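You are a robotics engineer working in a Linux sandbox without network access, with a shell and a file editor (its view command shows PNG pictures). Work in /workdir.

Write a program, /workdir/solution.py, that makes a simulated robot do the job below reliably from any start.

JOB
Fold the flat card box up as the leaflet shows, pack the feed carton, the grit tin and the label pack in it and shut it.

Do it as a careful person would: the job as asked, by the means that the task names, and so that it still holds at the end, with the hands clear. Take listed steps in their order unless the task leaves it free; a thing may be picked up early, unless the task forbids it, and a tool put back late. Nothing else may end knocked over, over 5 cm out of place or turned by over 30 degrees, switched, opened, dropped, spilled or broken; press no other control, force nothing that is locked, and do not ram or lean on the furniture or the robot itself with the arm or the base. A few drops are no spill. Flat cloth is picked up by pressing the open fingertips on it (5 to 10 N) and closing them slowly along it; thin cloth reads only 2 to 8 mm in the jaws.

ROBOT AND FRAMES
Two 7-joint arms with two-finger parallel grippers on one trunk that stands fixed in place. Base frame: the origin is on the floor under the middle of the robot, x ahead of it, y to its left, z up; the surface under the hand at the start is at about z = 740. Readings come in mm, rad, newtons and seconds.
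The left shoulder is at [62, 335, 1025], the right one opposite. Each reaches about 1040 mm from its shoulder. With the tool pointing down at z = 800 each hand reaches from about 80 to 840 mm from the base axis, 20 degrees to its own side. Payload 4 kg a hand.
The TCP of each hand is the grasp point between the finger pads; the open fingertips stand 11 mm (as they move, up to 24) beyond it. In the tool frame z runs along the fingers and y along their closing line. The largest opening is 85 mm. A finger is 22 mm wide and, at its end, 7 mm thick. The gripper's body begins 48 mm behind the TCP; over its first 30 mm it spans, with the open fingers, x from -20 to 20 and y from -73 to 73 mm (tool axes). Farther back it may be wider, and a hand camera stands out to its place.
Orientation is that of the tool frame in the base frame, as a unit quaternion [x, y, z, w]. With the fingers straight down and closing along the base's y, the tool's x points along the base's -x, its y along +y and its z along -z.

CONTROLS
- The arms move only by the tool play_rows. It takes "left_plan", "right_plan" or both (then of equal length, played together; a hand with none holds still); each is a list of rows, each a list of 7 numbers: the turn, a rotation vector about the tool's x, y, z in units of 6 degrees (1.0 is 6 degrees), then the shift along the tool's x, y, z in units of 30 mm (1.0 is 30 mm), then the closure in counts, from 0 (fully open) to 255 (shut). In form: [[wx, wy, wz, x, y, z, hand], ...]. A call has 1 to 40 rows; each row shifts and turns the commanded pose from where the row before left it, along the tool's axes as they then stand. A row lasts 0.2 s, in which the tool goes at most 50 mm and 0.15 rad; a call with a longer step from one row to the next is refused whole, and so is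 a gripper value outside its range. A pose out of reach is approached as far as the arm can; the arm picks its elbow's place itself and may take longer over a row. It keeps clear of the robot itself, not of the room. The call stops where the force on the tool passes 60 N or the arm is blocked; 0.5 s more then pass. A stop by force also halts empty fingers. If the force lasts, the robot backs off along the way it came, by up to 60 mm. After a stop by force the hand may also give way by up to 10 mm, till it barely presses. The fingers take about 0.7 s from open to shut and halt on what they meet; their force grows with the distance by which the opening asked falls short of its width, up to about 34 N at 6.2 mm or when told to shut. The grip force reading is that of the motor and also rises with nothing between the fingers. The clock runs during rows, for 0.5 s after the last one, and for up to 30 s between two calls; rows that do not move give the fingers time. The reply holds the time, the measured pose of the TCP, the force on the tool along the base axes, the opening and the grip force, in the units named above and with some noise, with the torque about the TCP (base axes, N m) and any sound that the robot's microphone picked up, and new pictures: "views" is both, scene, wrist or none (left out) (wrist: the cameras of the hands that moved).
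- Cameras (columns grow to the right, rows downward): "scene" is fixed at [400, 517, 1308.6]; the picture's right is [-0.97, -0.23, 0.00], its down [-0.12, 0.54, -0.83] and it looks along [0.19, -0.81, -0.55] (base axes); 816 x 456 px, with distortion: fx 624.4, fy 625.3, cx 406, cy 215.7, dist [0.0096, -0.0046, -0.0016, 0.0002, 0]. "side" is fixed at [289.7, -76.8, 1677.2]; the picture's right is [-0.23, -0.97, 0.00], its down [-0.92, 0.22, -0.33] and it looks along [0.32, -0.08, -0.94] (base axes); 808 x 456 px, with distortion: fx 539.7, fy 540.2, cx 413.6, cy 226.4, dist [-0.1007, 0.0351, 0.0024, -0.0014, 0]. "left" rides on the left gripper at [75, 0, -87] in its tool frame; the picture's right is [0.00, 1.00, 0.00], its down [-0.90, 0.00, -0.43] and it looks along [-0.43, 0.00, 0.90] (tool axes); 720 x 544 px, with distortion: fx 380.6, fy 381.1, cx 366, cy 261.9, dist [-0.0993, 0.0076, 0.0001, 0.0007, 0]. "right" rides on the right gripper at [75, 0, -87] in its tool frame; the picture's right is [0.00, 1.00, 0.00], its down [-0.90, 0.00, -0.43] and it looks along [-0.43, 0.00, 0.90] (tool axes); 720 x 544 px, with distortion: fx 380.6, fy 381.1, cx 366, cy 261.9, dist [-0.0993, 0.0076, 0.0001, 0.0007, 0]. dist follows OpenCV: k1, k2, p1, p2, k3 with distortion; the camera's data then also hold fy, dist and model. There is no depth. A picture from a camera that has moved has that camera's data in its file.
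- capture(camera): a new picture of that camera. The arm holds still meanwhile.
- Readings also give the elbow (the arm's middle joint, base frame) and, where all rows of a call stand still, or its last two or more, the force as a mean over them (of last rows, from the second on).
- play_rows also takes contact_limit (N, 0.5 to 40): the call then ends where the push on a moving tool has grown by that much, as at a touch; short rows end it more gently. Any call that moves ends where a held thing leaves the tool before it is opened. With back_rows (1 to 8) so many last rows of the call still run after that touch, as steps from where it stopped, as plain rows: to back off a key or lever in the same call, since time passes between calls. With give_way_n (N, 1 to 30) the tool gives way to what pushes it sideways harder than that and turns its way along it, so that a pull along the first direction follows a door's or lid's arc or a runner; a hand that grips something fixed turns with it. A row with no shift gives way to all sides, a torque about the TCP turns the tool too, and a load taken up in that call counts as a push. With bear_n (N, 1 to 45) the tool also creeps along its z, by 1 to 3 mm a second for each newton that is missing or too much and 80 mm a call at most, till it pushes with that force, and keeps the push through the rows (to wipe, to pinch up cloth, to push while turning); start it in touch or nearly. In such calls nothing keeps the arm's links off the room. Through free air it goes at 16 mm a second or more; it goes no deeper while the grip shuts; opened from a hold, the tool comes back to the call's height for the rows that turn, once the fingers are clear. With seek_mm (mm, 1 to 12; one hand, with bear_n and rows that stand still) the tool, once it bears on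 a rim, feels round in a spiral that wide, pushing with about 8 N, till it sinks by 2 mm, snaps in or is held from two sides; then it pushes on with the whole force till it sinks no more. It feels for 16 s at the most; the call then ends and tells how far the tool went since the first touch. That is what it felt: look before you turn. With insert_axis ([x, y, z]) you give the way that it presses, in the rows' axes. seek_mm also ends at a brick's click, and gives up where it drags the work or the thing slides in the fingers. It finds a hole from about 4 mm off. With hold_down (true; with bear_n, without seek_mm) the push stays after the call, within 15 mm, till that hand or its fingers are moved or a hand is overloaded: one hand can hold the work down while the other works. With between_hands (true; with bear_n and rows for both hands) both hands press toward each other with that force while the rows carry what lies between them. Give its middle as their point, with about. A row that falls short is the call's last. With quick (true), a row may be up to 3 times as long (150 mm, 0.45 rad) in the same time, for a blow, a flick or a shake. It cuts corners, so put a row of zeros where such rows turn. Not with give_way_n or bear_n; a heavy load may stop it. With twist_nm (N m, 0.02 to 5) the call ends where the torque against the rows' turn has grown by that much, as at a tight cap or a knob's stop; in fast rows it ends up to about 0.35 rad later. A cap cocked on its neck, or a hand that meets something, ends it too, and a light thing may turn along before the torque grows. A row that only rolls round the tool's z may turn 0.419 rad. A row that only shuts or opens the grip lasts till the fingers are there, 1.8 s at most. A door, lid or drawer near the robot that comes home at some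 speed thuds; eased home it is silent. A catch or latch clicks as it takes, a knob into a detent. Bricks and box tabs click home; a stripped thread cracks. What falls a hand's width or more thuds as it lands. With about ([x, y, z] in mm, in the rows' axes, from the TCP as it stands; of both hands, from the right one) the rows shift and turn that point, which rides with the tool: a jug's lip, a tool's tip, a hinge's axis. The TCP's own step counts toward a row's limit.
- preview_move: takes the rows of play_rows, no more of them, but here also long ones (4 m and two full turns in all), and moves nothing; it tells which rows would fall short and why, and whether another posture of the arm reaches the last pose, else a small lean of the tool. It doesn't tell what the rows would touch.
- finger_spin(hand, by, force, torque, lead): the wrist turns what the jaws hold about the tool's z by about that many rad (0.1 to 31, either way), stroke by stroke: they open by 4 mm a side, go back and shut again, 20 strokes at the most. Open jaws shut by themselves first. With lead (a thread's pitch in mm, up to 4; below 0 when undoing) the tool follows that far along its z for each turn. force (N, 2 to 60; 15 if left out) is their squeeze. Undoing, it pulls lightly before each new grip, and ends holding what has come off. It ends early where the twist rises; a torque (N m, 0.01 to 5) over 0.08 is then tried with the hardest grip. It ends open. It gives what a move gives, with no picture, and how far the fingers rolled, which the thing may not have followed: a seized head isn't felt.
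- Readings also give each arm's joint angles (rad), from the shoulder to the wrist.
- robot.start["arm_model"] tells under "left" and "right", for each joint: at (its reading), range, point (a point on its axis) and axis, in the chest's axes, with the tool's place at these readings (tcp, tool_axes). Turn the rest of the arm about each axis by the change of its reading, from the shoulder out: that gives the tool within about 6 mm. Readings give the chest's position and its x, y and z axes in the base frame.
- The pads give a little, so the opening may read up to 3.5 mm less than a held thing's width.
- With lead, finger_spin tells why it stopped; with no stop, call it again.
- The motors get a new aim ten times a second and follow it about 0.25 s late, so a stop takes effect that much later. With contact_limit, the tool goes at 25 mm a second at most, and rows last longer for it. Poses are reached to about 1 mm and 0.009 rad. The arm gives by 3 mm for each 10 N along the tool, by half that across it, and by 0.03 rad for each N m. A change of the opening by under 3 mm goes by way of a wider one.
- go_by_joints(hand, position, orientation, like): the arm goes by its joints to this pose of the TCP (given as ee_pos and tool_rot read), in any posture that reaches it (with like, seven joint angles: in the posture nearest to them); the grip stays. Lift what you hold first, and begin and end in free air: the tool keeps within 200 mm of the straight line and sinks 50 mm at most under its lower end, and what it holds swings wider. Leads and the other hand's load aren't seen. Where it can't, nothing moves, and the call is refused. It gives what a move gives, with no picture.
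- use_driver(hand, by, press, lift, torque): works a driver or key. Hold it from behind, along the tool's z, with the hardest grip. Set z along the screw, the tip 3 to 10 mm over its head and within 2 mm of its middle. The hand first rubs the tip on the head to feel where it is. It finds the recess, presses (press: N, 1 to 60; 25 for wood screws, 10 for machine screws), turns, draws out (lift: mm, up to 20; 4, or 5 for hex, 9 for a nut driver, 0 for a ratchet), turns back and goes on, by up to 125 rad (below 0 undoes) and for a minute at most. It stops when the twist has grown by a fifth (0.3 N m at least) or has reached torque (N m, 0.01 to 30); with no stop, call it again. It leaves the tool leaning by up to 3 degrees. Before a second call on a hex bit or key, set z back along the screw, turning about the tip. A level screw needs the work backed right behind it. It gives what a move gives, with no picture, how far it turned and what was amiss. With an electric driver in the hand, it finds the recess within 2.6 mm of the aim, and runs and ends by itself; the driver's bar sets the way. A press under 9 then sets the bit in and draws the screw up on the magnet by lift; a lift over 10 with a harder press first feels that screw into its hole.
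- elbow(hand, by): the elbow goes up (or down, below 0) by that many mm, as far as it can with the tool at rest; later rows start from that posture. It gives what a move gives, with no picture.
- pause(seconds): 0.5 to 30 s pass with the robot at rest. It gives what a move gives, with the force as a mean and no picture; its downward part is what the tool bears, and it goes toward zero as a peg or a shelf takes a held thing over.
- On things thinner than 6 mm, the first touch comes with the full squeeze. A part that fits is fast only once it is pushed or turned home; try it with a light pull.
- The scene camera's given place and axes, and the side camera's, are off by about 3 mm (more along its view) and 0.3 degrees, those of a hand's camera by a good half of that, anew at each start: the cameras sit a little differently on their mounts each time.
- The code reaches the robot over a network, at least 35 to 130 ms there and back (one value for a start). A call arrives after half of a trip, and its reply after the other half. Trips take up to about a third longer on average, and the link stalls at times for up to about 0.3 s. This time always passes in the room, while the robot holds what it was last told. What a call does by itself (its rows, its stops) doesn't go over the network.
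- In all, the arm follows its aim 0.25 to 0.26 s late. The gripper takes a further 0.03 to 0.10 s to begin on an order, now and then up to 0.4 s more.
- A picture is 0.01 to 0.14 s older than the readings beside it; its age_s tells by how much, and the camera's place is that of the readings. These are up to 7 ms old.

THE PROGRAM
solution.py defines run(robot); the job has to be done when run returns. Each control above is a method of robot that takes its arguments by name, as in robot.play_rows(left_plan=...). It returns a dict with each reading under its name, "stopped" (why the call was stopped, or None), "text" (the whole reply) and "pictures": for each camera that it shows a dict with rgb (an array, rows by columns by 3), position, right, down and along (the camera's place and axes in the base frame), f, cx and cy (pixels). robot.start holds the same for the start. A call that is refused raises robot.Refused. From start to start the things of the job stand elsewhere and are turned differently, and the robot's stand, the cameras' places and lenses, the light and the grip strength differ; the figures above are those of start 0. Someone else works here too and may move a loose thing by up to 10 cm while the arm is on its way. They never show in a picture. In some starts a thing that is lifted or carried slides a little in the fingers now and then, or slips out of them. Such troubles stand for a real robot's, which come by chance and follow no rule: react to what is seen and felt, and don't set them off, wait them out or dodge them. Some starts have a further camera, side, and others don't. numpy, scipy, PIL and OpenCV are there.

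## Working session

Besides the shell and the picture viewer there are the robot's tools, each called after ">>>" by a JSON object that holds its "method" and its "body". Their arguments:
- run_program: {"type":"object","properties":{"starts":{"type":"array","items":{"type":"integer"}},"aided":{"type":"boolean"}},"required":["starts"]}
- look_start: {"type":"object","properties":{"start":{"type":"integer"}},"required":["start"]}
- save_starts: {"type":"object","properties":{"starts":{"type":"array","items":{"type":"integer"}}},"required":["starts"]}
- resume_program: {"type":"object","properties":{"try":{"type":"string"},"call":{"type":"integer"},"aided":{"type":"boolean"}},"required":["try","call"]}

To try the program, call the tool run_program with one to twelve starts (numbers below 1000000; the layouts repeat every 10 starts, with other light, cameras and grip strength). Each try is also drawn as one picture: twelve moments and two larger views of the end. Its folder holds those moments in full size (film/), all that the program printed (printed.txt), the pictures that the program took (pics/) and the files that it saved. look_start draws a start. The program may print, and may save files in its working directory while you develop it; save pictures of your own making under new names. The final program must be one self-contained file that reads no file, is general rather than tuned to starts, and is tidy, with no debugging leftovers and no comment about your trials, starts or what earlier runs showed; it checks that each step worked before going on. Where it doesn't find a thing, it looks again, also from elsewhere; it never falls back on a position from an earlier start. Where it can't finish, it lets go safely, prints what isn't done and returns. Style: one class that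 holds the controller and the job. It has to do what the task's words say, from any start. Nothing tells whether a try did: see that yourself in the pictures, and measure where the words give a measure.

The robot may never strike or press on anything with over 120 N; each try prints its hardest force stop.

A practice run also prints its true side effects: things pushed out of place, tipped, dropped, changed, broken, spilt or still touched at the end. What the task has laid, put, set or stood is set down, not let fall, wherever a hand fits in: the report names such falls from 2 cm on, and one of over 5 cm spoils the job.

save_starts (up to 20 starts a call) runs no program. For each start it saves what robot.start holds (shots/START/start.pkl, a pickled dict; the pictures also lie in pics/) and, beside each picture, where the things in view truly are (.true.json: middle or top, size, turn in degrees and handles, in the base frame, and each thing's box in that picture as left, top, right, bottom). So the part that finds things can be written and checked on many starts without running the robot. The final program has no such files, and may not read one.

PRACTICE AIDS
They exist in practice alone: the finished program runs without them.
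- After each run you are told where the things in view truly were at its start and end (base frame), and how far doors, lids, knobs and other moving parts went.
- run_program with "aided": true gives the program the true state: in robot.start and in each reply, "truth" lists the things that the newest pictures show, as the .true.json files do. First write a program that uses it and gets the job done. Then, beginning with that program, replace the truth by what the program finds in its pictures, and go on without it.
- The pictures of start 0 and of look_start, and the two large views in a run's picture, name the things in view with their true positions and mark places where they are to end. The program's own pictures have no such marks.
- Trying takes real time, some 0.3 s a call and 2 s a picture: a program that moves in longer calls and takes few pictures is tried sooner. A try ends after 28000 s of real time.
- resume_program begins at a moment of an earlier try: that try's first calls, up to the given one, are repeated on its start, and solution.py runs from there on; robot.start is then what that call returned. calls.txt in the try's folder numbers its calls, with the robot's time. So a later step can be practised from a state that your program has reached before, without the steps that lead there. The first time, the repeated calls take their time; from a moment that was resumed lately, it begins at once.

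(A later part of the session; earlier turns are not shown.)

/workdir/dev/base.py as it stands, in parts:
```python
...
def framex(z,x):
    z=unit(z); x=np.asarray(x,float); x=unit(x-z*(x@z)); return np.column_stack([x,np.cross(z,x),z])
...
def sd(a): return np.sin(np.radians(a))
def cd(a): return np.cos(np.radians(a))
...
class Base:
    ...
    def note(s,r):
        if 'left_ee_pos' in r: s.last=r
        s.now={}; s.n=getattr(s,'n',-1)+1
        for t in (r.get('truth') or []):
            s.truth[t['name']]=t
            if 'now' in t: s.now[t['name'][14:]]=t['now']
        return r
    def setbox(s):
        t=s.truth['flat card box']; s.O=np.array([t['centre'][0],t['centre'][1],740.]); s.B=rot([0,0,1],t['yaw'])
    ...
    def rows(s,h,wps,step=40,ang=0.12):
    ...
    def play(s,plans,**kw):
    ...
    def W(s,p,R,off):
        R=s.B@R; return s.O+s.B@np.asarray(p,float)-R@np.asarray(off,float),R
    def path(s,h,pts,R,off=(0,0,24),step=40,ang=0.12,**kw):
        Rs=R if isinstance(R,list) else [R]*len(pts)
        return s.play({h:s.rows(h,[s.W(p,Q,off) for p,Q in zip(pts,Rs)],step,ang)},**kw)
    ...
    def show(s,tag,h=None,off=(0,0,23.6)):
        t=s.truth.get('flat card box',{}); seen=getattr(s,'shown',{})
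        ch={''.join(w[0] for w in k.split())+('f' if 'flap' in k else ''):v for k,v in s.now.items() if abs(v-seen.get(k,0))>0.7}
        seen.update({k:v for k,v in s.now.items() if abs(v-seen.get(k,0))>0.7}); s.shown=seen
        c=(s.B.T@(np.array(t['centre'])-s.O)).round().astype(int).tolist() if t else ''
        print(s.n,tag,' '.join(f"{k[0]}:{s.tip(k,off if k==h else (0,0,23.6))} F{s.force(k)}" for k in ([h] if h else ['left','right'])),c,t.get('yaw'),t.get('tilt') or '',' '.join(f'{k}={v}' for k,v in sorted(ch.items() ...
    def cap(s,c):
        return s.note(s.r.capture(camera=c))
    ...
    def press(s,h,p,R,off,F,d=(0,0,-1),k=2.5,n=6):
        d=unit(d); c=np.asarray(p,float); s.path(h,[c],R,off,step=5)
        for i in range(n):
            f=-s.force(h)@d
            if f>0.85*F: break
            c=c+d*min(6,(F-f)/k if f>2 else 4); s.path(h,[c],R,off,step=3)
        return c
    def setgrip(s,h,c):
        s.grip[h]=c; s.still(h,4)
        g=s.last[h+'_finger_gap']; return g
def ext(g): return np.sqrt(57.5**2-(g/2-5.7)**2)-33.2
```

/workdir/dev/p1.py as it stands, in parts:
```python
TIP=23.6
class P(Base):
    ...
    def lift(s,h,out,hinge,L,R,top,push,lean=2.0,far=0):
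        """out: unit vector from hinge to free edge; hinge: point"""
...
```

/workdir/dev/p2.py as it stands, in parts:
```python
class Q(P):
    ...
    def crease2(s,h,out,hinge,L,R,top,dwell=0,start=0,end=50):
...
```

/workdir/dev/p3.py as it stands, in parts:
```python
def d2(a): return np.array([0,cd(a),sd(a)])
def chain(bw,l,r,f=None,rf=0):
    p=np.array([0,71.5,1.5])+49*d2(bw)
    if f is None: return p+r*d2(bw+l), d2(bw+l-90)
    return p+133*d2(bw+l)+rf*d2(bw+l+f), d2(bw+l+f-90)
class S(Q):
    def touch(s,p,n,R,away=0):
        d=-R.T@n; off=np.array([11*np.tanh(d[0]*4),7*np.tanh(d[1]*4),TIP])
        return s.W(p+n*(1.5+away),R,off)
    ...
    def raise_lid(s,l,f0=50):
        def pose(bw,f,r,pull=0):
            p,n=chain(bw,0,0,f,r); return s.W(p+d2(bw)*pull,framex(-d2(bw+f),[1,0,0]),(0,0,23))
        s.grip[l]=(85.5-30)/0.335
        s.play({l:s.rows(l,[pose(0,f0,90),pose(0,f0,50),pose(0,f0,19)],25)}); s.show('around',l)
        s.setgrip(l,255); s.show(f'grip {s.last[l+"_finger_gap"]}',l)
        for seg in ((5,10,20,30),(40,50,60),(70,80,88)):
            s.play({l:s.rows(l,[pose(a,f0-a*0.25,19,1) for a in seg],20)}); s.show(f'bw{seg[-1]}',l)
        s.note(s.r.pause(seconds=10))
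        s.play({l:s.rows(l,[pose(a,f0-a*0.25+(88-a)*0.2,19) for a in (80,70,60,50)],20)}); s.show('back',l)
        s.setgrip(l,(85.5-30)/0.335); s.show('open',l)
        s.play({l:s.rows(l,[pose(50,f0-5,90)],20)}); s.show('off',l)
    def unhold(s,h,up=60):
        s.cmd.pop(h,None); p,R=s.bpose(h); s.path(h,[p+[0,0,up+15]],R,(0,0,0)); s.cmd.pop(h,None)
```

>>> {"method": "resume_program", "body": {"try": "039_start1", "call": 206, "aided": true}}

```text
start 1: the program ran to its end; ended at 572 s after 74 calls; force stops 0; side effects: kit box lid is still touched; picture: runs/044_start1/film.png
truly, at the start (base frame, mm): flat card box middle [533.0, -49.0, 741.0], turned 9.0 degrees; feed carton middle [764.0, 108.0, 749.0], turned 61.0 degrees; flat card box inside top [533.0, -47.0, 743.0], turned 9.0 degrees; grit tin middle [709.0, 216.0, 749.0], turned 13.0 degrees; label pack middle [724.0, -26.0, 749.0], turned -91.0 degrees; flat card box front wall middle [549.0, -144.0, 741.0], turned to -0.0 degrees (shut 90.0, open 0.0); flat card box wall top middle [553.0, -171.0, 741.0], turned to -0.0 degrees (shut 90.0, open 0.0); flat card box inner wall middle [557.0, -199.0, 741.0], turned to 0.0 degrees (shut 90.0, open 0.0); flat card box left front ear middle [444.0, -162.0, 741.0], turned to -0.0 degrees (shut 90.0, open 0.0); flat card box left side middle [428.0, -66.0, 741.0], turned to -0.0 degrees (shut 90.0, open 0.0); flat card box right front ear middle [653.0, -128.0, 741.0], turned to -0.0 degrees (shut 90.0, open 0.0); flat card box right side middle [638.0, -32.0, 741.0], turned to -0.0 degrees (shut 90.0, open 0.0); flat card box back wall middle [518.0, 46.0, 741.0], turned to -0.0 degrees (shut 90.0, open 0.0); flat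 card box left back ear middle [413.0, 29.0, 741.0], turned to 0.0 degrees (shut 90.0, open 0.0); flat card box lid flap middle [490.0, 221.0, 741.0], turned to 0.0 degrees (shut 90.0, open 0.0); flat card box right back ear middle [623.0, 63.0, 741.0], turned to 0.0 degrees (shut 90.0, open 0.0)
truly, at the end (base frame, mm): flat card box middle [535.0, -74.0, 741.0], turned 8.0 degrees; feed carton middle [764.0, 108.0, 749.0], turned 61.0 degrees; grit tin middle [709.0, 216.0, 749.0], turned 13.0 degrees; label pack middle [724.0, -26.0, 749.0], turned -91.0 degrees; flat card box lid flap middle [544.0, -133.0, 848.0], turned to 42.5 degrees (shut 90.0, open 0.0); flat card box wall top middle [545.0, -141.0, 791.0], turned to 84.1 degrees (shut 90.0, open 0.0); flat card box front wall middle [546.0, -145.0, 766.0], turned to 89.4 degrees (shut 90.0, open 0.0); flat card box inner wall middle [545.0, -138.0, 767.0], turned to 95.0 degrees (shut 90.0, open 0.0); flat card box lid middle [533.0, -56.0, 822.0], turned to 67.7 degrees (shut 90.0, open 0.0); flat card box right lid wing middle [609.0, -56.0, 807.0], turned to 96.1 degrees (shut 90.0, open 0.0); flat card box left lid wing middle [460.0, -78.0, 807.0], turned to 95.2 degrees (shut 90.0, open 0.0); flat card box right side middle [616.0, -62.0, 766.0], turned to 91.1 degrees (shut 90.0, open 0.0); flat card box left side middle [454.0, -85.0, 766.0], turned to 89.0 degrees (shut 90.0, open 0.0); flat card box back wall middle [525.0, 0.0, 766.0], turned to 84.0 degrees (shut 90.0, open 0.0); flat card box right back ear middle [579.0, 1.0, 765.0], turned to 91.7 degrees (shut 90.0, open 0.0); flat card box left back ear middle [472.0, -14.0, 766.0], turned to 89.7 degrees (shut 90.0, open 0.0)
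truly, parts that move: flat card box front wall turns from 90 (shut) to 0 (open) degrees: -0 at the start, -0 to 90.5 on the way, 89.4 at the end; flat card box wall top turns from 90 (shut) to 0 (open) degrees: -0 at the start, -0 to 84.8 on the way, 84.1 at the end; flat card box inner wall turns from 90 (shut) to 0 (open) degrees: 0 at the start, 0 to 95 on the way, 95 at the end; flat card box left front ear turns from 90 (shut) to 0 (open) degrees: -0 at the start, -0 to -0 on the way, -0 at the end; flat card box left side turns from 90 (shut) to 0 (open) degrees: -0 at the start, -0 to 89.2 on the way, 89 at the end; flat card box right front ear turns from 90 (shut) to 0 (open) degrees: -0 at the start, -0 to -0 on the way, -0 at the end; flat card box right side turns from 90 (shut) to 0 (open) degrees: -0 at the start, -0 to 91.3 on the way, 91.1 at the end; flat card box back wall turns from 90 (shut) to 0 (open) degrees: -0 at the start, -0.2 to 90.6 on the way, 84 at the end
t 6 at its end (1 is at the shoulder); short by 7.0 mm and 0.017 rad)
35 bw88 l:[  1.6  79.2 199.3] F[3.2 1.5 1.8] [1, 1, 1] 8.0  bw=78.2 l=9.0 lff=32.7
37 back l:[  0.9 183.5 161.2] F[0.7 3.5 4.9] [1, 0, 1] 8.0  bw=47.6 l=4.0 lff=49.6
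38 open l:[  0.8 183.7 160.8] F[0.3 0.3 0. ] [1, 0, 2] 8.0  bw=44.3 l=1.3
39 off l:[ -1.7 171.  228.3] F[ 0.9 -0.9 -0.2] [1, 0, 1] 8.0  bw=36.7 l=0.2
44 brace r:[ -1.  -77.1  34.1] F[ 0.1  0.3 -0.8] [0, 0, 1] 8.0  
46 behind l:[  3.  202.6  94.6] F[ 0.3 14.  12.2] [1, -10, 2] 8.0  bw=41.5 fw=90.5
47 (75, 10, 60) l:[ -0.5  94.8 146.5] F[-0.2  0.8  0.2] r:[ -0.9 -77.4  34.6] F[-0.3 -0.4  0.1] [0, 1, 6] 8.0 3 bw=78.1 fw=89.5 l=6.2
48 (86, 32, 50) l:[ -0.7  27.1 139.3] F[0.7 0.1 1.4] r:[ -1.1 -77.4  34.6] F[ 1.3 -0.5 -0.1] [-1, 2, 9] 8.0 6 bw=90.6 l=24.8
49 (88, 62, 45) l:[ -1.4 -23.3 107.2] F[-1.  -0.1  1.5] r:[ -1.1 -77.   34.5] F[-0.7 -0.   0. ] [-1, -1, 1] 8.0  l=61.9
50 (88, 68, 45) l:[ -1.  -29.9  99.2] F[1.3 0.3 1.2] r:[ -1.  -77.3  34.6] F[ 0.3 -0.7 -0.2] [-1, -2, 1] 8.0  l=68.3
54 up r:[   1.  -112.5   94.6] F[ 0.4 -0.1  0.6] [0, 0, 1] 8.0  
55 near r:[ -2.2 -84.5 105.2] F[-0.3  0.3  0.5] [0, 0, 1] 8.0  
56 (65, 34) l:[  0.3 -28.   98.9] F[0.6 0.4 0.5] r:[ -1.3 -74.1  85.9] F[ 0.6 -1.   0.3] [0, 0, 1] 8.0  lff=57.4
57 (85, 32) l:[  0.2 -28.2  98.4] F[ 0.6 -0.3 -0.1] r:[ -2.  -68.7  73.6] F[-0.1 -0.1  1.5] [0, 7, 1] 8.0  l=72.6 lff=60.7
58 (103, 30) l:[  0.3 -28.1  98.7] F[ 0.3  0.2 -0.1] r:[ -1.8 -60.3  69.6] F[ 1.7 -1.   0.3] [1, 19, 1] 8.0  lff=62.2
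60 70 l:[ -1.  -34.   92.2] F[ 1.2  0.1 -0.3] r:[ -1.6 -62.3  65. ] F[ 0.8 -0.7  0.5] [-1, 16, 1] 8.0  l=75.6 lff=58.3
61 73 l:[ -1.2 -36.3  86.5] F[-0.5  0.9  0.5] r:[ -1.2 -63.8  60.8] F[-0.3 -0.3 -0.2] [-1, 15, 1] 8.0  l=78.7 lff=56.5
62 76 l:[ -1.  -37.9  82.8] F[ 0.5 -0.4  1.5] r:[ -1.1 -65.5  56.1] F[-0.  -0.3 -0.1] [-1, 14, 1] 9.0  l=80.8
64 out l:[ -0.8 -37.8  82.7] F[-0.1 -0.3  0.5] r:[ -1.2 -84.7  63.6] F[0.3 0.1 0.2] [-1, 14, 1] 9.0  
65 80 l:[ -0.8 -39.4  76. ] F[ 0.9 -0.2  3. ] [0, 14, 1] 9.0  l=84.1 lff=45.6
66 84 l:[ -0.6 -39.3  70.2] F[-0.1  2.5  4.5] [0, 12, 1] 8.0  l=86.1 lff=28.4
67 87 l:[ -0.1 -40.   64.8] F[0.2 1.6 5.2] [0, 8, 1] 8.0  lff=25.2
68 90 l:[  0.1 -41.2  61.3] F[0.5 2.2 8.9] [0, 5, 1] 8.0  lff=23.7
69 91.5 l:[  0.1 -41.3  60.8] F[-0.5  1.2 10.9] [0, 5, 1] 8.0  l=86.9 lff=18.7
70 off l:[ -2.3 -33.4 120.8] F[-0.8  0.5  0.1] [-3, 6, 1] 8.0  bw=84.0 iw=95.0 l=67.6 lff=42.5
71 later l:[ -1.9 -33.4 120.7] F[ 0.7 -0.2  0.1] [-3, 6, 1] 8.0  wt=84.1
```

```bash
cd /workdir; python - <<'E'
s=open('/workdir/dev/p3.py').read().replace('f0-a*0.25','f0-a*0.33').replace('(70,80,88)','(70,80)').replace('(88-a)*0.2','(80-a)*0.3').replace('(80,70,60,50)','(70,60,45)').replace('pose(50,f0-5,90)','pose(45,f0-5,90)')
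open('/workdir/dev/p3.py','w').write(s)
E
cat > dev/e36.py <<'E'
def run(robot):
    b=S(robot); b.cap('side'); b.setbox(); f='right'; l='left'; sh=b.show; b.show=lambda *a:None
    RW=framex([0,-sd(10),-cd(10)],[1,0,0]); sx=-1
    b.path(l,[[-60,300,90],[140*sx,260,80]],RW); b.setbox()
    b.lift(l,[sx,0,0],[77*sx,210,1.5],41,RW,55,15); b.setbox()
    b.crease2(l,[sx,0,0],[77*sx,210,1.5],41,RW,165,3)
    b.path(l,[[100*sx,290,90]],RW)
    RF=framex([0,0,-1],[0,1,0])
    b.path(l,[[0,300,70]],RF); b.setbox()
    b.lift(l,[0,1,0],[0,253.5,1.5],41,RF,55,15); b.setbox()
    b.crease2(l,[0,1,0],[0,253.5,1.5],41,RF,116,0)
    b.unhold(f,100)
    R30=framex([0,sd(25),-cd(25)],[1,0,0])
    b.path(f,[[0,15,110]],R30); b.setbox(); b.path(f,[[0,15,12]],R30); b.press(f,[0,15,7],R30,(0,0,TIP),15); b.setbox(); sh('hold',f)
    b.raise_lid(l,60); b.show=sh; sh('raised',l)
    b.unhold(f,100)
    RF=lambda t:framex([0,sd(t),-cd(t)],[1,0,0])
    b.path(f,[[0,-68,100]],RF(62)); b.setbox()
    b.path(f,[[0,-66,66]],RF(62)); b.press(f,[0,-66,58],RF(62),(0,0,TIP),10); b.show('brace',f)
    RL=lambda t:framex([0,-sd(t),-cd(t)],[1,0,0])
    lid=lambda bw,a,t,away=0:b.touch(*chain(bw,a,115),RL(t),away)
    b.path(l,[[0,280,200],[0,280,45]],RL(60)); b.play({l:b.rows(l,[lid(16,0,60)],20)}); b.show('behind',l)
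    for seg in (((25,0,64),(35,0,66),(45,0,66)),((55,0,65),(65,3,62),(75,10,60)),((82,20,55),(86,32,50),(88,45,45),(89,56,45))):
        b.play({l:b.rows(l,[lid(*q) for q in seg],15)}); b.show(f'{seg[-1]}')
    b.path(f,[[0,-72,64],[0,-100,66]],RF(62)); b.cmd.pop(f); b.setbox()
    b.play({l:b.rows(l,[lid(90,64,45)],15)})
    b.path(f,[[0,-115,90],[0,-100,125]],[RF(50),RF(28)]); b.setbox(); b.show('up')
    def fl(a,t,away=0):
        p,n=chain(90,a,0,t,24); R=RF(28); return b.W(p+n*(1.5+away),R,(0,7*np.sign(R[1,1]),TIP))
    b.play({f:b.rows(f,[fl(64,50,10),fl(64,55),fl(65,62),fl(66,68)],8)}); b.show('taken')
    b.path(l,[[0,-20,130],[0,95,100],[0,92,40]],RL(45)); b.show('free')
    b.play({l:b.rows(l,[b.touch(np.array([0,71.5,40]),d2(0),RL(45),0)],6)}); b.show('stop')
    for seg in (((66,76),(66,84)),((66,92),(66,100),(67,104)),((70,102),(73,100)),((75,99),(77,97))):
        b.play({f:b.rows(f,[fl(*q) for q in seg],8)}); b.show(f'{seg[-1]}')
    b.cap('right')
    b.path(f,[[0,-85,68]],RF(28),step=8); b.show('out')
    b.path(f,[[0,-85,105],[0,-48,105]],RF(28))
    for z in (80,70,62,56,53,50):
        b.path(f,[[0,-50,z]],RF(28),step=8); b.show(f'{z}',f)
    b.path(f,[[0,-50,150]],RF(28)); b.show('off')
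    b.path(l,[[0,100,50],[0,130,150]],RL(45)); b.show('off')
    b.note(robot.pause(seconds=20)); b.show('later',l)
    b.cap('side'); b.cap('scene'); b.cap('right')
E
cat dev/base.py dev/p1.py dev/p2.py dev/p3.py dev/e36.py > solution.py
```

```text
(no output)
```

>>> {"method": "resume_program", "body": {"try": "039_start1", "call": 206, "aided": true}}

```text
start 1: the program ran to its end; ended at 581 s after 75 calls; force stops 0; side effects: none; picture: runs/045_start1/film.png
truly, at the start (base frame, mm): flat card box middle [533.0, -49.0, 741.0], turned 9.0 degrees; feed carton middle [764.0, 108.0, 749.0], turned 61.0 degrees; flat card box inside top [533.0, -47.0, 743.0], turned 9.0 degrees; grit tin middle [709.0, 216.0, 749.0], turned 13.0 degrees; label pack middle [724.0, -26.0, 749.0], turned -91.0 degrees; flat card box front wall middle [549.0, -144.0, 741.0], turned to -0.0 degrees (shut 90.0, open 0.0); flat card box wall top middle [553.0, -171.0, 741.0], turned to -0.0 degrees (shut 90.0, open 0.0); flat card box inner wall middle [557.0, -199.0, 741.0], turned to 0.0 degrees (shut 90.0, open 0.0); flat card box left front ear middle [444.0, -162.0, 741.0], turned to -0.0 degrees (shut 90.0, open 0.0); flat card box left side middle [428.0, -66.0, 741.0], turned to -0.0 degrees (shut 90.0, open 0.0); flat card box right front ear middle [653.0, -128.0, 741.0], turned to -0.0 degrees (shut 90.0, open 0.0); flat card box right side middle [638.0, -32.0, 741.0], turned to -0.0 degrees (shut 90.0, open 0.0); flat card box back wall middle [518.0, 46.0, 741.0], turned to -0.0 degrees (shut 90.0, open 0.0); flat card box left back ear middle [413.0, 29.0, 741.0], turned to 0.0 degrees (shut 90.0, open 0.0); flat card box lid flap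 middle [490.0, 221.0, 741.0], turned to 0.0 degrees (shut 90.0, open 0.0); flat card box right back ear middle [623.0, 63.0, 741.0], turned to 0.0 degrees (shut 90.0, open 0.0)
truly, at the end (base frame, mm): flat card box middle [548.0, -125.0, 741.0], turned 8.0 degrees; feed carton middle [764.0, 108.0, 749.0], turned 61.0 degrees; flat card box inside top [548.0, -123.0, 743.0], turned 8.0 degrees; grit tin middle [709.0, 216.0, 749.0], turned 13.0 degrees; label pack middle [724.0, -26.0, 749.0], turned -91.0 degrees; flat card box lid flap middle [536.0, -41.0, 921.0], turned to 64.4 degrees (shut 90.0, open 0.0); flat card box lid middle [533.0, -23.0, 846.0], turned to 39.9 degrees (shut 90.0, open 0.0); flat card box wall top middle [557.0, -193.0, 791.0], turned to 84.6 degrees (shut 90.0, open 0.0); flat card box left lid wing middle [461.0, -52.0, 849.0], turned to 95.3 degrees (shut 90.0, open 0.0); flat card box right lid wing middle [610.0, -31.0, 849.0], turned to 96.1 degrees (shut 90.0, open 0.0); flat card box inner wall middle [557.0, -189.0, 767.0], turned to 94.5 degrees (shut 90.0, open 0.0); flat card box front wall middle [558.0, -196.0, 766.0], turned to 89.4 degrees (shut 90.0, open 0.0); flat card box left side middle [467.0, -136.0, 766.0], turned to 89.1 degrees (shut 90.0, open 0.0); flat card box right side middle [628.0, -114.0, 766.0], turned to 91.1 degrees (shut 90.0, open 0.0); flat card box back wall middle [536.0, -38.0, 760.0], turned to 50.0 degrees (shut 90.0, open 0.0); flat card box left back ear middle [485.0, -66.0, 766.0], turned to 93.0 degrees (shut 90.0, open 0.0)
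truly, parts that move: flat card box front wall turns from 90 (shut) to 0 (open) degrees: -0 at the start, -0 to 90.3 on the way, 89.4 at the end; flat card box wall top turns from 90 (shut) to 0 (open) degrees: -0 at the start, -0 to 84.8 on the way, 84.6 at the end; flat card box inner wall turns from 90 (shut) to 0 (open) degrees: 0 at the start, 0 to 94.5 on the way, 94.5 at the end; flat card box left front ear turns from 90 (shut) to 0 (open) degrees: -0 at the start, -0 to -0 on the way, -0 at the end; flat card box left side turns from 90 (shut) to 0 (open) degrees: -0 at the start, -0 to 89.2 on the way, 89.1 at the end; flat card box right front ear turns from 90 (shut) to 0 (open) degrees: -0 at the start, -0 to 89.6 on the way, 89.6 at the end; flat card box right side turns from 90 (shut) to 0 (open) degrees: -0 at the start, -0 to 91.3 on the way, 91.1 at the end; flat card box back wall turns from 90 (shut) to 0 (open) degrees: -0 at the start, -0.2 to 90.6 on the way, 50 at the end
0 hold r:[ 1.  13.6  5.1] F[-3.9 -0.2 14.3] [0, 0, 2] 8.0  fw=89.5 iw=94.5 lbe=93.3 lff=57.8 ls=89.1 rbe=93.6 rlw=96.1 rs=91.2 wt=84.7
39 raised l:[ -0.4 186.4 217.9] F[-0.5  0.5  0.9] [1, 0, 1] 8.0  bw=34.0 lff=55.6 llw=95.4
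45 brace r:[ -0.9 -65.3  55.9] F[-0.8  0.5  8.6] [0, 0, 1] 8.0  
47 behind l:[ -0.1 234.1  38.4] F[-0.6  0.1  0. ] [0, 0, 1] 8.0  
48 (45, 0, 66) l:[  0.3 193.3 109.7] F[ 0.2 -0.6  0.3] r:[ -0.9 -65.7  55.8] F[-1.4 -0.8  9.4] [0, 0, 2] 8.0  bw=47.5 l=2.1
49 (75, 10, 60) l:[  1.4  99.3 157. ] F[-0.2  0.4 -0.4] r:[ -0.8 -65.4  55.8] F[ 0.  -1.4  8.5] [0, 0, 3] 8.0 1 bw=78.3 fw=90.3 l=7.1
50 (89, 56, 45) l:[  0.5 -23.4 120.7] F[0.  1.7 0.4] r:[ -0.8 -65.4  55.8] F[-0.6 -1.6  8.2] [0, 0, 2] 8.0 1 bw=90.6 l=55.0
53 up l:[  0.2 -25.9 105.8] F[0.3 0.7 1.6] r:[ -0.6 -93.3 125.8] F[-0.1 -0.6 -0.8] [0, 0, 1] 8.0  fw=89.4 l=63.7
54 taken l:[  0.3 -26.  105.7] F[-0.9 -0.1 -0.2] r:[ -0.4 -75.6  87. ] F[-1.3 -1.   1.9] [0, 0, 1] 8.0  l=65.5 lff=63.1
55 free l:[ 0.1 94.3 40.2] F[-0.3  0.2 -0.9] r:[ -0.5 -75.7  87. ] F[ 0.6 -1.6  0.1] [0, 1, 1] 8.0  lff=64.1
56 stop l:[ 0.8 79.4 34.6] F[-0.   1.8  1.1] r:[ -0.3 -76.3  87.2] F[-0.2 -0.5 -0.2] [1, -7, 1] 8.0  l=61.9 lff=81.7
57 (66, 84) l:[ 0.5 79.4 34.5] F[0.8 2.1 0.7] r:[  0.  -71.1  82.2] F[ 0.6 -2.5  0.9] [1, -7, 1] 8.0  l=62.6 lff=94.5
58 (67, 104) l:[ 0.3 80.3 34.6] F[-0.5  4.1  1. ] r:[  0.1 -65.1  77.9] F[ 0.2 -3.5  2. ] [1, -7, 1] 8.0  bw=89.1 l=65.1 lff=109.1
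59 (73, 100) l:[ 0.4 80.4 34.9] F[0.1 2.5 0.8] r:[  0.  -67.5  63.5] F[-0.9 -3.8  1.9] [1, -7, 1] 8.0  l=71.9 lff=111.1
60 (77, 97) l:[ 0.5 80.3 34.8] F[0.3 2.6 1.8] r:[  0.  -69.   54.8] F[-0.2 -4.   0.9] [1, -7, 1] 8.0  l=75.5
62 out l:[ 0.4 78.9 34.4] F[-0.  -0.3  0.4] r:[ -1.  -85.2  68.8] F[-0.6  0.2  0.1] [0, -9, 1] 8.0  l=70.9 lff=75.2 rfe=89.6
64 80 r:[ -0.3 -49.7  81.3] F[-0.6  0.3  0.1] [0, -36, 1] 8.0  bw=54.9 l=40.4
65 70 r:[ -0.4 -50.1  70.8] F[-0.2  0.4  0.9] [0, -36, 1] 8.0  
66 62 r:[ -0.3 -50.2  62.1] F[ 0.4  0.2 -0.2] [1, -36, 1] 8.0  bw=54.0
67 56 r:[ -1.  -51.2  56.9] F[-0.5  0.4  0.3] [1, -36, 1] 8.0  
68 53 r:[ -0.8 -51.4  54.5] F[ 0.5 -0.2 -0.2] [1, -36, 1] 8.0  
69 50 r:[ -0.8 -51.6  50. ] F[1.2 0.1 0. ] [1, -36, 1] 8.0  
70 off l:[ 0.4 79.  34.2] F[-0.1 -0.7  1. ] r:[ -1.2 -51.2 151.3] F[-0.4  0.5 -0.6] [1, -37, 1] 8.0  bw=53.0 lff=64.4
71 off l:[  0.4 130.4 149.5] F[-0.6 -0.   0.6] r:[ -1.  -51.3 151.2] F[ 0.2  0.2 -1. ] [1, -37, 1] 8.0  bw=50.0
72 later l:[  0.3 130.2 149.3] F[ 0.1 -1.1 -1.1] [1, -37, 1] 8.0
```

```bash
cd /workdir; sed -i 's/    b.unhold(f,100)\n    RF=lambda/XX/' dev/e36.py; python - <<'E'
s=open('/workdir/dev/e36.py').read()
s=s.replace("b.show=sh; sh('raised',l)","b.show=sh; sh('raised',l); b.grip[l]=255")
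s=s.replace("b.path(f,[[0,-85,68]],RF(28),step=8)","b.path(f,[[0,-85,62]],RF(28),step=8)")
open('/workdir/dev/e36.py','w').write(s)
E
cat dev/base.py dev/p1.py dev/p2.py dev/p3.py dev/e36.py > solution.py
```

```text
(no output)
```

>>> {"method": "resume_program", "body": {"try": "039_start1", "call": 206, "aided": true}}

```text
start 1: the program ran to its end; ended at 579 s after 74 calls; force stops 0; side effects: none; picture: runs/046_start1/film.png
truly, at the start (base frame, mm): flat card box middle [533.0, -49.0, 741.0], turned 9.0 degrees; feed carton middle [764.0, 108.0, 749.0], turned 61.0 degrees; flat card box inside top [533.0, -47.0, 743.0], turned 9.0 degrees; grit tin middle [709.0, 216.0, 749.0], turned 13.0 degrees; label pack middle [724.0, -26.0, 749.0], turned -91.0 degrees; flat card box front wall middle [549.0, -144.0, 741.0], turned to -0.0 degrees (shut 90.0, open 0.0); flat card box wall top middle [553.0, -171.0, 741.0], turned to -0.0 degrees (shut 90.0, open 0.0); flat card box inner wall middle [557.0, -199.0, 741.0], turned to 0.0 degrees (shut 90.0, open 0.0); flat card box left front ear middle [444.0, -162.0, 741.0], turned to -0.0 degrees (shut 90.0, open 0.0); flat card box left side middle [428.0, -66.0, 741.0], turned to -0.0 degrees (shut 90.0, open 0.0); flat card box right front ear middle [653.0, -128.0, 741.0], turned to -0.0 degrees (shut 90.0, open 0.0); flat card box right side middle [638.0, -32.0, 741.0], turned to -0.0 degrees (shut 90.0, open 0.0); flat card box back wall middle [518.0, 46.0, 741.0], turned to -0.0 degrees (shut 90.0, open 0.0); flat card box left back ear middle [413.0, 29.0, 741.0], turned to 0.0 degrees (shut 90.0, open 0.0); flat card box lid flap middle [490.0, 221.0, 741.0], turned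 to 0.0 degrees (shut 90.0, open 0.0); flat card box right back ear middle [623.0, 63.0, 741.0], turned to 0.0 degrees (shut 90.0, open 0.0)
truly, at the end (base frame, mm): flat card box middle [547.0, -113.0, 741.0], turned 8.0 degrees; feed carton middle [764.0, 108.0, 749.0], turned 61.0 degrees; flat card box inside top [547.0, -111.0, 743.0], turned 8.0 degrees; grit tin middle [709.0, 216.0, 749.0], turned 13.0 degrees; label pack middle [724.0, -26.0, 749.0], turned -91.0 degrees; flat card box lid flap middle [534.0, -19.0, 923.0], turned to 59.2 degrees (shut 90.0, open 0.0); flat card box lid middle [533.0, -6.0, 845.0], turned to 36.7 degrees (shut 90.0, open 0.0); flat card box wall top middle [556.0, -180.0, 791.0], turned to 84.6 degrees (shut 90.0, open 0.0); flat card box right lid wing middle [610.0, -14.0, 850.0], turned to 96.1 degrees (shut 90.0, open 0.0); flat card box left lid wing middle [461.0, -34.0, 850.0], turned to 95.6 degrees (shut 90.0, open 0.0); flat card box inner wall middle [556.0, -177.0, 767.0], turned to 94.5 degrees (shut 90.0, open 0.0); flat card box front wall middle [557.0, -184.0, 766.0], turned to 89.4 degrees (shut 90.0, open 0.0); flat card box right front ear middle [608.0, -173.0, 765.0], turned to 89.6 degrees (shut 90.0, open 0.0); flat card box right side middle [627.0, -102.0, 766.0], turned to 91.1 degrees (shut 90.0, open 0.0); flat card box left side middle [466.0, -124.0, 766.0], turned to 89.1 degrees (shut 90.0, open 0.0); flat card box back wall middle [535.0, -26.0, 760.0], turned to 49.8 degrees (shut 90.0, open 0.0)
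truly, parts that move: flat card box front wall turns from 90 (shut) to 0 (open) degrees: -0 at the start, -0 to 90.1 on the way, 89.4 at the end; flat card box wall top turns from 90 (shut) to 0 (open) degrees: -0 at the start, -0 to 84.8 on the way, 84.6 at the end; flat card box inner wall turns from 90 (shut) to 0 (open) degrees: 0 at the start, 0 to 94.5 on the way, 94.5 at the end; flat card box left front ear turns from 90 (shut) to 0 (open) degrees: -0 at the start, -0 to -0 on the way, -0 at the end; flat card box left side turns from 90 (shut) to 0 (open) degrees: -0 at the start, -0 to 89.2 on the way, 89.1 at the end; flat card box right front ear turns from 90 (shut) to 0 (open) degrees: -0 at the start, -0 to 89.6 on the way, 89.6 at the end; flat card box right side turns from 90 (shut) to 0 (open) degrees: -0 at the start, -0 to 91.3 on the way, 91.1 at the end; flat card box back wall turns from 90 (shut) to 0 (open) degrees: -0 at the start, -0.3 to 90.6 on the way, 49.8 at the end
29 hold r:[ 0.7 14.6  4.8] F[-4.5  0.1 13.4] [0, 0, 2] 8.0  fw=89.5 iw=94.5 lbe=93.3 lff=58.6 ls=89.1 rbe=93.6 rlw=96.1 rs=91.2 wt=84.7
38 raised l:[ -0.5 186.9 217.9] F[0.  0.1 0. ] [1, 1, 1] 8.0  bw=34.7 lff=56.0 llw=95.6
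44 brace r:[  0.7 -64.8  56.1] F[-2.2 -1.4  8.6] [0, 0, 1] 8.0  
46 behind l:[ -0.7 234.7  39.1] F[ 0.1 -0.7  1.1] [0, 0, 1] 8.0  
47 (45, 0, 66) l:[ -0.9 192.  110. ] F[-0.3 -0.6 -0.3] r:[  0.8 -64.7  56.1] F[-0.8 -1.7  8.5] [0, 0, 1] 8.0  bw=44.5 l=1.3
48 (75, 10, 60) l:[  0.5 100.2 156.8] F[-0.3  0.6 -0.3] r:[  0.8 -64.9  56.1] F[-1.6 -0.6  8.4] [0, 0, 3] 8.0 1 bw=75.7 l=6.6
49 (89, 56, 45) l:[  0.3 -24.  119.9] F[-0.8  0.1  0.1] r:[  1.1 -64.8  56.1] F[-1.9 -1.3  8.2] [1, 1, 2] 8.0  bw=90.6 l=54.4
52 up l:[ -0.1 -27.9 104.8] F[-1.5 -0.1  1.2] r:[ -1.4 -94.9 125. ] F[ 1.1 -0.1  0.7] [0, 0, 1] 8.0  l=62.0
53 taken l:[ -0.1 -27.9 104.5] F[0.2 0.4 0.7] r:[ -0.4 -74.3  84.3] F[0.5 1.2 0.6] [-1, 2, 1] 8.0  l=65.4 lff=67.1
54 free l:[ 0.7 93.8 37.9] F[ 0.1  0.6 -0.5] r:[ -0.3 -74.4  84.5] F[ 0.  -0.7  0.9] [-1, 3, 1] 8.0  l=64.4
55 stop l:[ 1.9 79.4 33.3] F[-0.8  0.3 -0.5] r:[ -0.3 -74.4  84.5] F[-0.5  0.2  0.5] [0, 3, 1] 8.0  lff=68.5
56 (66, 84) l:[ 1.7 79.8 33.3] F[ 0.5  2.  -0.9] r:[  0.  -69.5  80.5] F[ 0.9 -0.6  0.7] [0, 3, 1] 8.0  lff=79.0
57 (67, 104) l:[ 1.6 79.9 33.3] F[ 0.1  1.9 -1.1] r:[ -0.4 -61.7  74.6] F[-0.2 -1.8  0.6] [-1, 3, 1] 8.0  lff=95.7
58 (73, 100) l:[ 1.1 79.6 33.3] F[-0.4  1.7  0.8] r:[  0.5 -66.3  62. ] F[ 0.  -1.3  1.2] [0, 3, 1] 8.0  l=69.9 lff=92.1
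59 (77, 97) l:[ 1.1 80.  33.3] F[-0.8  2.  -0.2] r:[  1.4 -67.9  52. ] F[-0.1 -1.3  1.6] [0, 3, 1] 8.0  l=71.4 lff=93.0
61 out l:[ 1.1 79.2 33.3] F[0.  0.8 0.5] r:[  0.5 -83.9  61.4] F[-0.4  0.5  0.1] [-1, -27, 1] 8.0  bw=52.6 l=36.7 rfe=89.6
63 80 r:[  0.6 -49.5  79.6] F[ 0.5 -0.2 -0.2] [-1, -28, 1] 8.0  bw=51.0
64 70 r:[  0.7 -49.6  69. ] F[-0.6  0.1 -0.1] [-1, -28, 1] 8.0  
65 62 r:[  0.5 -49.6  61.5] F[-0.2  0.3 -0.9] [-1, -28, 1] 8.0  
66 56 r:[  0.5 -49.3  54.7] F[-0.4  0.5  0. ] [-1, -28, 1] 8.0  
67 53 r:[ -0.  -50.2  53. ] F[-0.1 -0.6 -0.6] [-1, -28, 1] 8.0  
68 50 r:[ -0.  -50.3  49.6] F[-0.5 -0.5 -0.5] [-1, -28, 1] 8.0  
69 off l:[ 1.2 79.4 33.2] F[-0.1  1.3  0.3] r:[  0.5 -50.9 148.3] F[ 0.8 -0.2 -0.2] [-1, -29, 1] 8.0  lff=59.2
70 off l:[  0.2 132.2 149.4] F[ 0.7 -0.2 -0.2] r:[  1.1 -51.  147.8] F[1.  0.5 0.2] [-1, -29, 1] 8.0  bw=49.8
71 later l:[  0.2 131.9 149.1] F[-1.2 -0.9 -0.4] [-1, -29, 1] 8.0
```

```bash
cd /workdir; python - <<'E'
s=open('/workdir/dev/e36.py').read()
s=s[:s.index("    def fl(")].replace("chain(bw,a,115)","chain(bw,a,92)").replace("(86,32,50),(88,45,45),(89,56,45)","(86,32,55),(88,45,55),(89,56,55)").replace("lid(90,64,45)","lid(90,63,55)").replace("[[0,-115,90],[0,-100,125]],[RF(50),RF(28)]","[[0,-115,90],[0,-90,150]],[RF(50),RF(15)]").replace("lid(16,0,60)","lid(14,0,60)")
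s+='''    def AB(a,t,ra=18,rb=26):
        p,n=chain(90,a,133-ra); q,m=chain(90,a,0,t,rb); return p+1.5*n,q+1.5*m
    def V(pts,step=8):
        rows=[]
        for A,B in pts:
            A=np.array(A,float); B=np.array(B,float); g=np.linalg.norm(A-B); y=(A-B)/g
            R=framex([0,y[2],-y[1]],[1,0,0]); b.grip[f]=float(np.clip((85.5-g)/0.335,0,255))
            rows+=b.rows(f,[b.W((A+B)/2,R,(0,0,ext(g)-0.4))],step)+[[0.]*6+[b.grip[f]]]
        b.play({f:rows})
    A,B=AB(63,45); V([(A+[0,-5,25],B+[0,-5,25]),(A,B)],15); b.show('taken')
    b.path(l,[[0,10,125],[0,95,100],[0,92,40]],RL(50)); b.show('free')
    b.play({l:b.rows(l,[b.touch(np.array([0,71.5,40]),d2(0),RL(50),-1)],6)}); b.show('stop')
    for seg in (((63,60),(63,72),(63,84)),((64,96),(65,106)),((68,108),(71,106,19,23)),((74,104,20,21),(77,102,21,18))):
        V([AB(*q) for q in seg]); b.show(f'{seg[-1]} {b.last[f+"_finger_gap"]}')
    b.cap('right')
    A,B=AB(77,102,22,18); V([(A,[0,-70,60]),(A,[0,-80,56])]); b.show('out')
    for a in (81,85,88,90,92):
        V([(AB(a,90,24)[0],[0,-80,56-(a-77)*1.2])]); b.show(f'{a}',f)
    b.unhold(f,100); b.show('off')
    b.path(l,[[0,100,50],[0,130,150]],RL(45)); b.show('off')
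    b.note(robot.pause(seconds=20)); b.show('later',l)
    b.cap('side'); b.cap('scene'); b.cap('right')
'''
open('/workdir/dev/e37.py','w').write(s)
E
cat dev/base.py dev/p1.py dev/p2.py dev/p3.py dev/e37.py > solution.py
```

```text
(no output)
```

>>> {"method": "resume_program", "body": {"try": "039_start1", "call": 206, "aided": true}}

```text
start 1: the program ran to its end; ended at 586 s after 73 calls; force stops 0; side effects: kit box lid is still touched; picture: runs/047_start1/film.png
truly, at the start (base frame, mm): flat card box middle [533.0, -49.0, 741.0], turned 9.0 degrees; feed carton middle [764.0, 108.0, 749.0], turned 61.0 degrees; flat card box inside top [533.0, -47.0, 743.0], turned 9.0 degrees; grit tin middle [709.0, 216.0, 749.0], turned 13.0 degrees; label pack middle [724.0, -26.0, 749.0], turned -91.0 degrees; flat card box front wall middle [549.0, -144.0, 741.0], turned to -0.0 degrees (shut 90.0, open 0.0); flat card box wall top middle [553.0, -171.0, 741.0], turned to -0.0 degrees (shut 90.0, open 0.0); flat card box inner wall middle [557.0, -199.0, 741.0], turned to 0.0 degrees (shut 90.0, open 0.0); flat card box left front ear middle [444.0, -162.0, 741.0], turned to -0.0 degrees (shut 90.0, open 0.0); flat card box left side middle [428.0, -66.0, 741.0], turned to -0.0 degrees (shut 90.0, open 0.0); flat card box right front ear middle [653.0, -128.0, 741.0], turned to -0.0 degrees (shut 90.0, open 0.0); flat card box right side middle [638.0, -32.0, 741.0], turned to -0.0 degrees (shut 90.0, open 0.0); flat card box back wall middle [518.0, 46.0, 741.0], turned to -0.0 degrees (shut 90.0, open 0.0); flat card box left back ear middle [413.0, 29.0, 741.0], turned to 0.0 degrees (shut 90.0, open 0.0); flat card box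 lid flap middle [490.0, 221.0, 741.0], turned to 0.0 degrees (shut 90.0, open 0.0); flat card box right back ear middle [623.0, 63.0, 741.0], turned to 0.0 degrees (shut 90.0, open 0.0)
truly, at the end (base frame, mm): flat card box middle [539.0, -80.0, 741.0], turned 6.0 degrees; feed carton middle [764.0, 108.0, 749.0], turned 61.0 degrees; grit tin middle [709.0, 216.0, 749.0], turned 13.0 degrees; label pack middle [724.0, -26.0, 749.0], turned -91.0 degrees; flat card box lid flap middle [547.0, -148.0, 824.0], turned to 46.6 degrees (shut 90.0, open 0.0); flat card box wall top middle [547.0, -148.0, 791.0], turned to 82.6 degrees (shut 90.0, open 0.0); flat card box inner wall middle [547.0, -144.0, 767.0], turned to 96.5 degrees (shut 90.0, open 0.0); flat card box front wall middle [547.0, -151.0, 766.0], turned to 89.5 degrees (shut 90.0, open 0.0); flat card box lid middle [538.0, -68.0, 812.0], turned to 75.5 degrees (shut 90.0, open 0.0); flat card box right front ear middle [598.0, -142.0, 765.0], turned to 89.6 degrees (shut 90.0, open 0.0); flat card box right lid wing middle [614.0, -68.0, 796.0], turned to 95.8 degrees (shut 90.0, open 0.0); flat card box left lid wing middle [464.0, -85.0, 796.0], turned to 94.4 degrees (shut 90.0, open 0.0); flat card box right side middle [620.0, -71.0, 766.0], turned to 91.1 degrees (shut 90.0, open 0.0); flat card box left side middle [458.0, -89.0, 766.0], turned to 89.0 degrees (shut 90.0, open 0.0); flat card box back wall middle [531.0, -7.0, 766.0], turned to 85.5 degrees (shut 90.0, open 0.0); flat card box right back ear middle [585.0, -6.0, 765.0], turned to 89.4 degrees (shut 90.0, open 0.0)
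truly, parts that move: flat card box front wall turns from 90 (shut) to 0 (open) degrees: -0 at the start, -0 to 90.5 on the way, 89.5 at the end; flat card box wall top turns from 90 (shut) to 0 (open) degrees: -0 at the start, -0 to 84.8 on the way, 82.6 at the end; flat card box inner wall turns from 90 (shut) to 0 (open) degrees: 0 at the start, 0 to 96.5 on the way, 96.5 at the end; flat card box left front ear turns from 90 (shut) to 0 (open) degrees: -0 at the start, -0 to -0 on the way, -0 at the end; flat card box left side turns from 90 (shut) to 0 (open) degrees: -0 at the start, -0 to 89.2 on the way, 89 at the end; flat card box right front ear turns from 90 (shut) to 0 (open) degrees: -0 at the start, -0 to 90 on the way, 89.6 at the end; flat card box right side turns from 90 (shut) to 0 (open) degrees: -0 at the start, -0 to 91.3 on the way, 91.1 at the end; flat card box back wall turns from 90 (shut) to 0 (open) degrees: -0 at the start, -0.2 to 90.6 on the way, 85.5 at the end
, 0, 1] 8.0  
47 behind l:[ -0.2 214.1  27.1] F[ 0.7 -0.2 -0.6] [0, 0, 1] 8.0  
48 (45, 0, 66) l:[  0.4 177.   93.1] F[-0.9  0.1 -0.1] r:[  0.6 -65.8  55.6] F[ 0.5 -0.6 10.7] [0, 0, 2] 8.0  bw=44.0 l=0.9
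49 (75, 10, 60) l:[  1.5  98.3 133.7] F[-0.7  0.6 -0.8] r:[  0.6 -66.1  55.7] F[-0.8 -1.8  9.3] [0, 0, 3] 8.0 1 bw=75.6 l=6.0
50 (89, 56, 55) l:[  1.3  -4.5 107.6] F[0.7 0.9 0.7] r:[  0.8 -65.9  55.8] F[-0.7 -1.   9.5] [0, 0, 3] 8.0 1 bw=90.6 l=54.1
53 up l:[ 1.1 -3.2 97.9] F[-0.3 -0.3  0.7] r:[  0.2 -84.2 151.8] F[-0.9 -0.1 -0.3] [0, 0, 1] 7.0  l=59.0
54 taken l:[ 1.1 -3.3 97.4] F[-1.4 -0.7  1.1] r:[ -1.2 -52.4 102.7] F[0.1 0.2 1.4] [1, 0, 1] 7.0  l=62.2
55 free l:[ 0.9 94.2 40. ] F[0.  0.3 0.8] r:[ -1.3 -52.3 102.9] F[-0.6  0.2  0.4] [0, -1, 1] 7.0  
56 stop l:[ 0.7 77.9 33.5] F[1.1 0.2 0.4] r:[ -1.3 -52.4 102.9] F[-0.2 -0.6  1.3] [0, -1, 1] 7.0  
57 (63, 84) 35.3 l:[ 0.8 78.3 33.9] F[0.5 0.2 0.1] r:[ -0.1 -46.5  96.7] F[ 0.9 -0.9  1.3] [2, 3, 1] 7.0  lff=77.5
58 (65, 106) 30.2 l:[ 0.7 78.6 34.1] F[-0.3  2.7 -0.2] r:[ -1.4 -43.7  91.1] F[-0.1 -1.3 -0.1] [1, 2, 1] 6.0  bw=89.3 l=67.0 lff=95.1
59 (71, 106, 19, 23) 28.5 l:[ 0.8 78.3 34.1] F[1.  2.  0.1] r:[ -0.3 -46.6  80.7] F[-0.5 -1.3  1.7] [1, 2, 1] 7.0  l=71.2 lff=96.3
   ! stopped in row 4 (right hand): the held thing left the tool; the commanded pose is now the measured one
60 (77, 102, 21, 18) 29.3 l:[ 0.4 78.9 34.5] F[ 0.8  1.3 -0.4] r:[  0.7 -50.4  76.5] F[-1.4 -1.7  8.3] [2, 3, 1] 7.0  bw=90.6 iw=95.3 l=72.9 lff=82.4 wt=83.8
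62 out l:[ 0.7 78.8 34.6] F[ 1.1 -0.6 -0.1] r:[ -1.5 -56.9  59.5] F[-0.5  0.8  1.4] [1, 1, 1] 7.0  l=78.5 lff=61.3 rfe=89.6
63 81 r:[ -1.4 -57.2  52.7] F[-0.1  0.3  1.4] [2, 1, 1] 7.0  l=82.6 lff=54.2
64 85 r:[ -1.2 -57.7  52.3] F[-1.  -0.7  8.9] [2, 1, 1] 7.0  iw=96.0 l=83.8 lff=49.1 wt=83.1
65 88 r:[ -1.1 -58.3  51.1] F[-4.1 -1.7 15.2] [2, 1, 1] 7.0  fw=90.3 l=84.6 lff=44.3
66 90 r:[ -0.8 -58.4  50.6] F[-5.4 -2.5 20. ] [2, 1, 1] 7.0  l=85.6 lff=40.2
67 92 r:[ -0.9 -58.3  50.7] F[-4.5 -3.  24.3] [2, 1, 1] 7.0  bw=89.6 l=86.4 lff=36.7
   ! stopped in row 3 (right hand): the held thing left the tool; the commanded pose is now the measured one
68 off l:[ 2.2 84.5 33.4] F[-0.8  8.8  2.1] r:[ -0.8 -59.8  88.1] F[-0.2 -7.4  5.6] [0, 4, 4] 6.0 2 bw=85.6 fw=89.5 l=76.2 lbe=89.2 lff=37.8 llw=94.4 rbe=89.4
69 off l:[  0.7 131.  149.1] F[-0.   0.6  0.2] r:[ -1.5 -54.8  84.6] F[-0.   1.5  0.3] [-2, 8, 1] 6.0  l=75.5 lff=46.6
70 later l:[  0.7 131.2 149.1] F[0.1 0.1 0.1] [-2, 8, 1] 6.0
```

```bash
cd /workdir; python - <<'E'
s=open('/workdir/dev/e37.py').read()
s=s.replace("((64,96),(65,106)),((68,108),(71,106,19,23)),((74,104,20,21),(77,102,21,18))","((63,96),(63,108),(63,120)),((66,122),(69,122),(72,120,19,24)),((75,114,20,21),(78,106,21,18))")
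s=s.replace("return p+1.5*n,q+1.5*m","d=np.array([0,3.*(t>80),0]); return p+1.5*n+d,q+1.5*m+d").replace("RL(50),-1)","RL(50),-2)").replace("AB(77,102,22,18)","AB(78,102,22,18)")
s=s.replace("b.unhold(f,100); b.show('off')","b.setgrip(f,60); b.unhold(f,100); b.show('off')")
open('/workdir/dev/e37.py','w').write(s)
E
cat dev/base.py dev/p1.py dev/p2.py dev/p3.py dev/e37.py > solution.py
```

```text
(no output)
```

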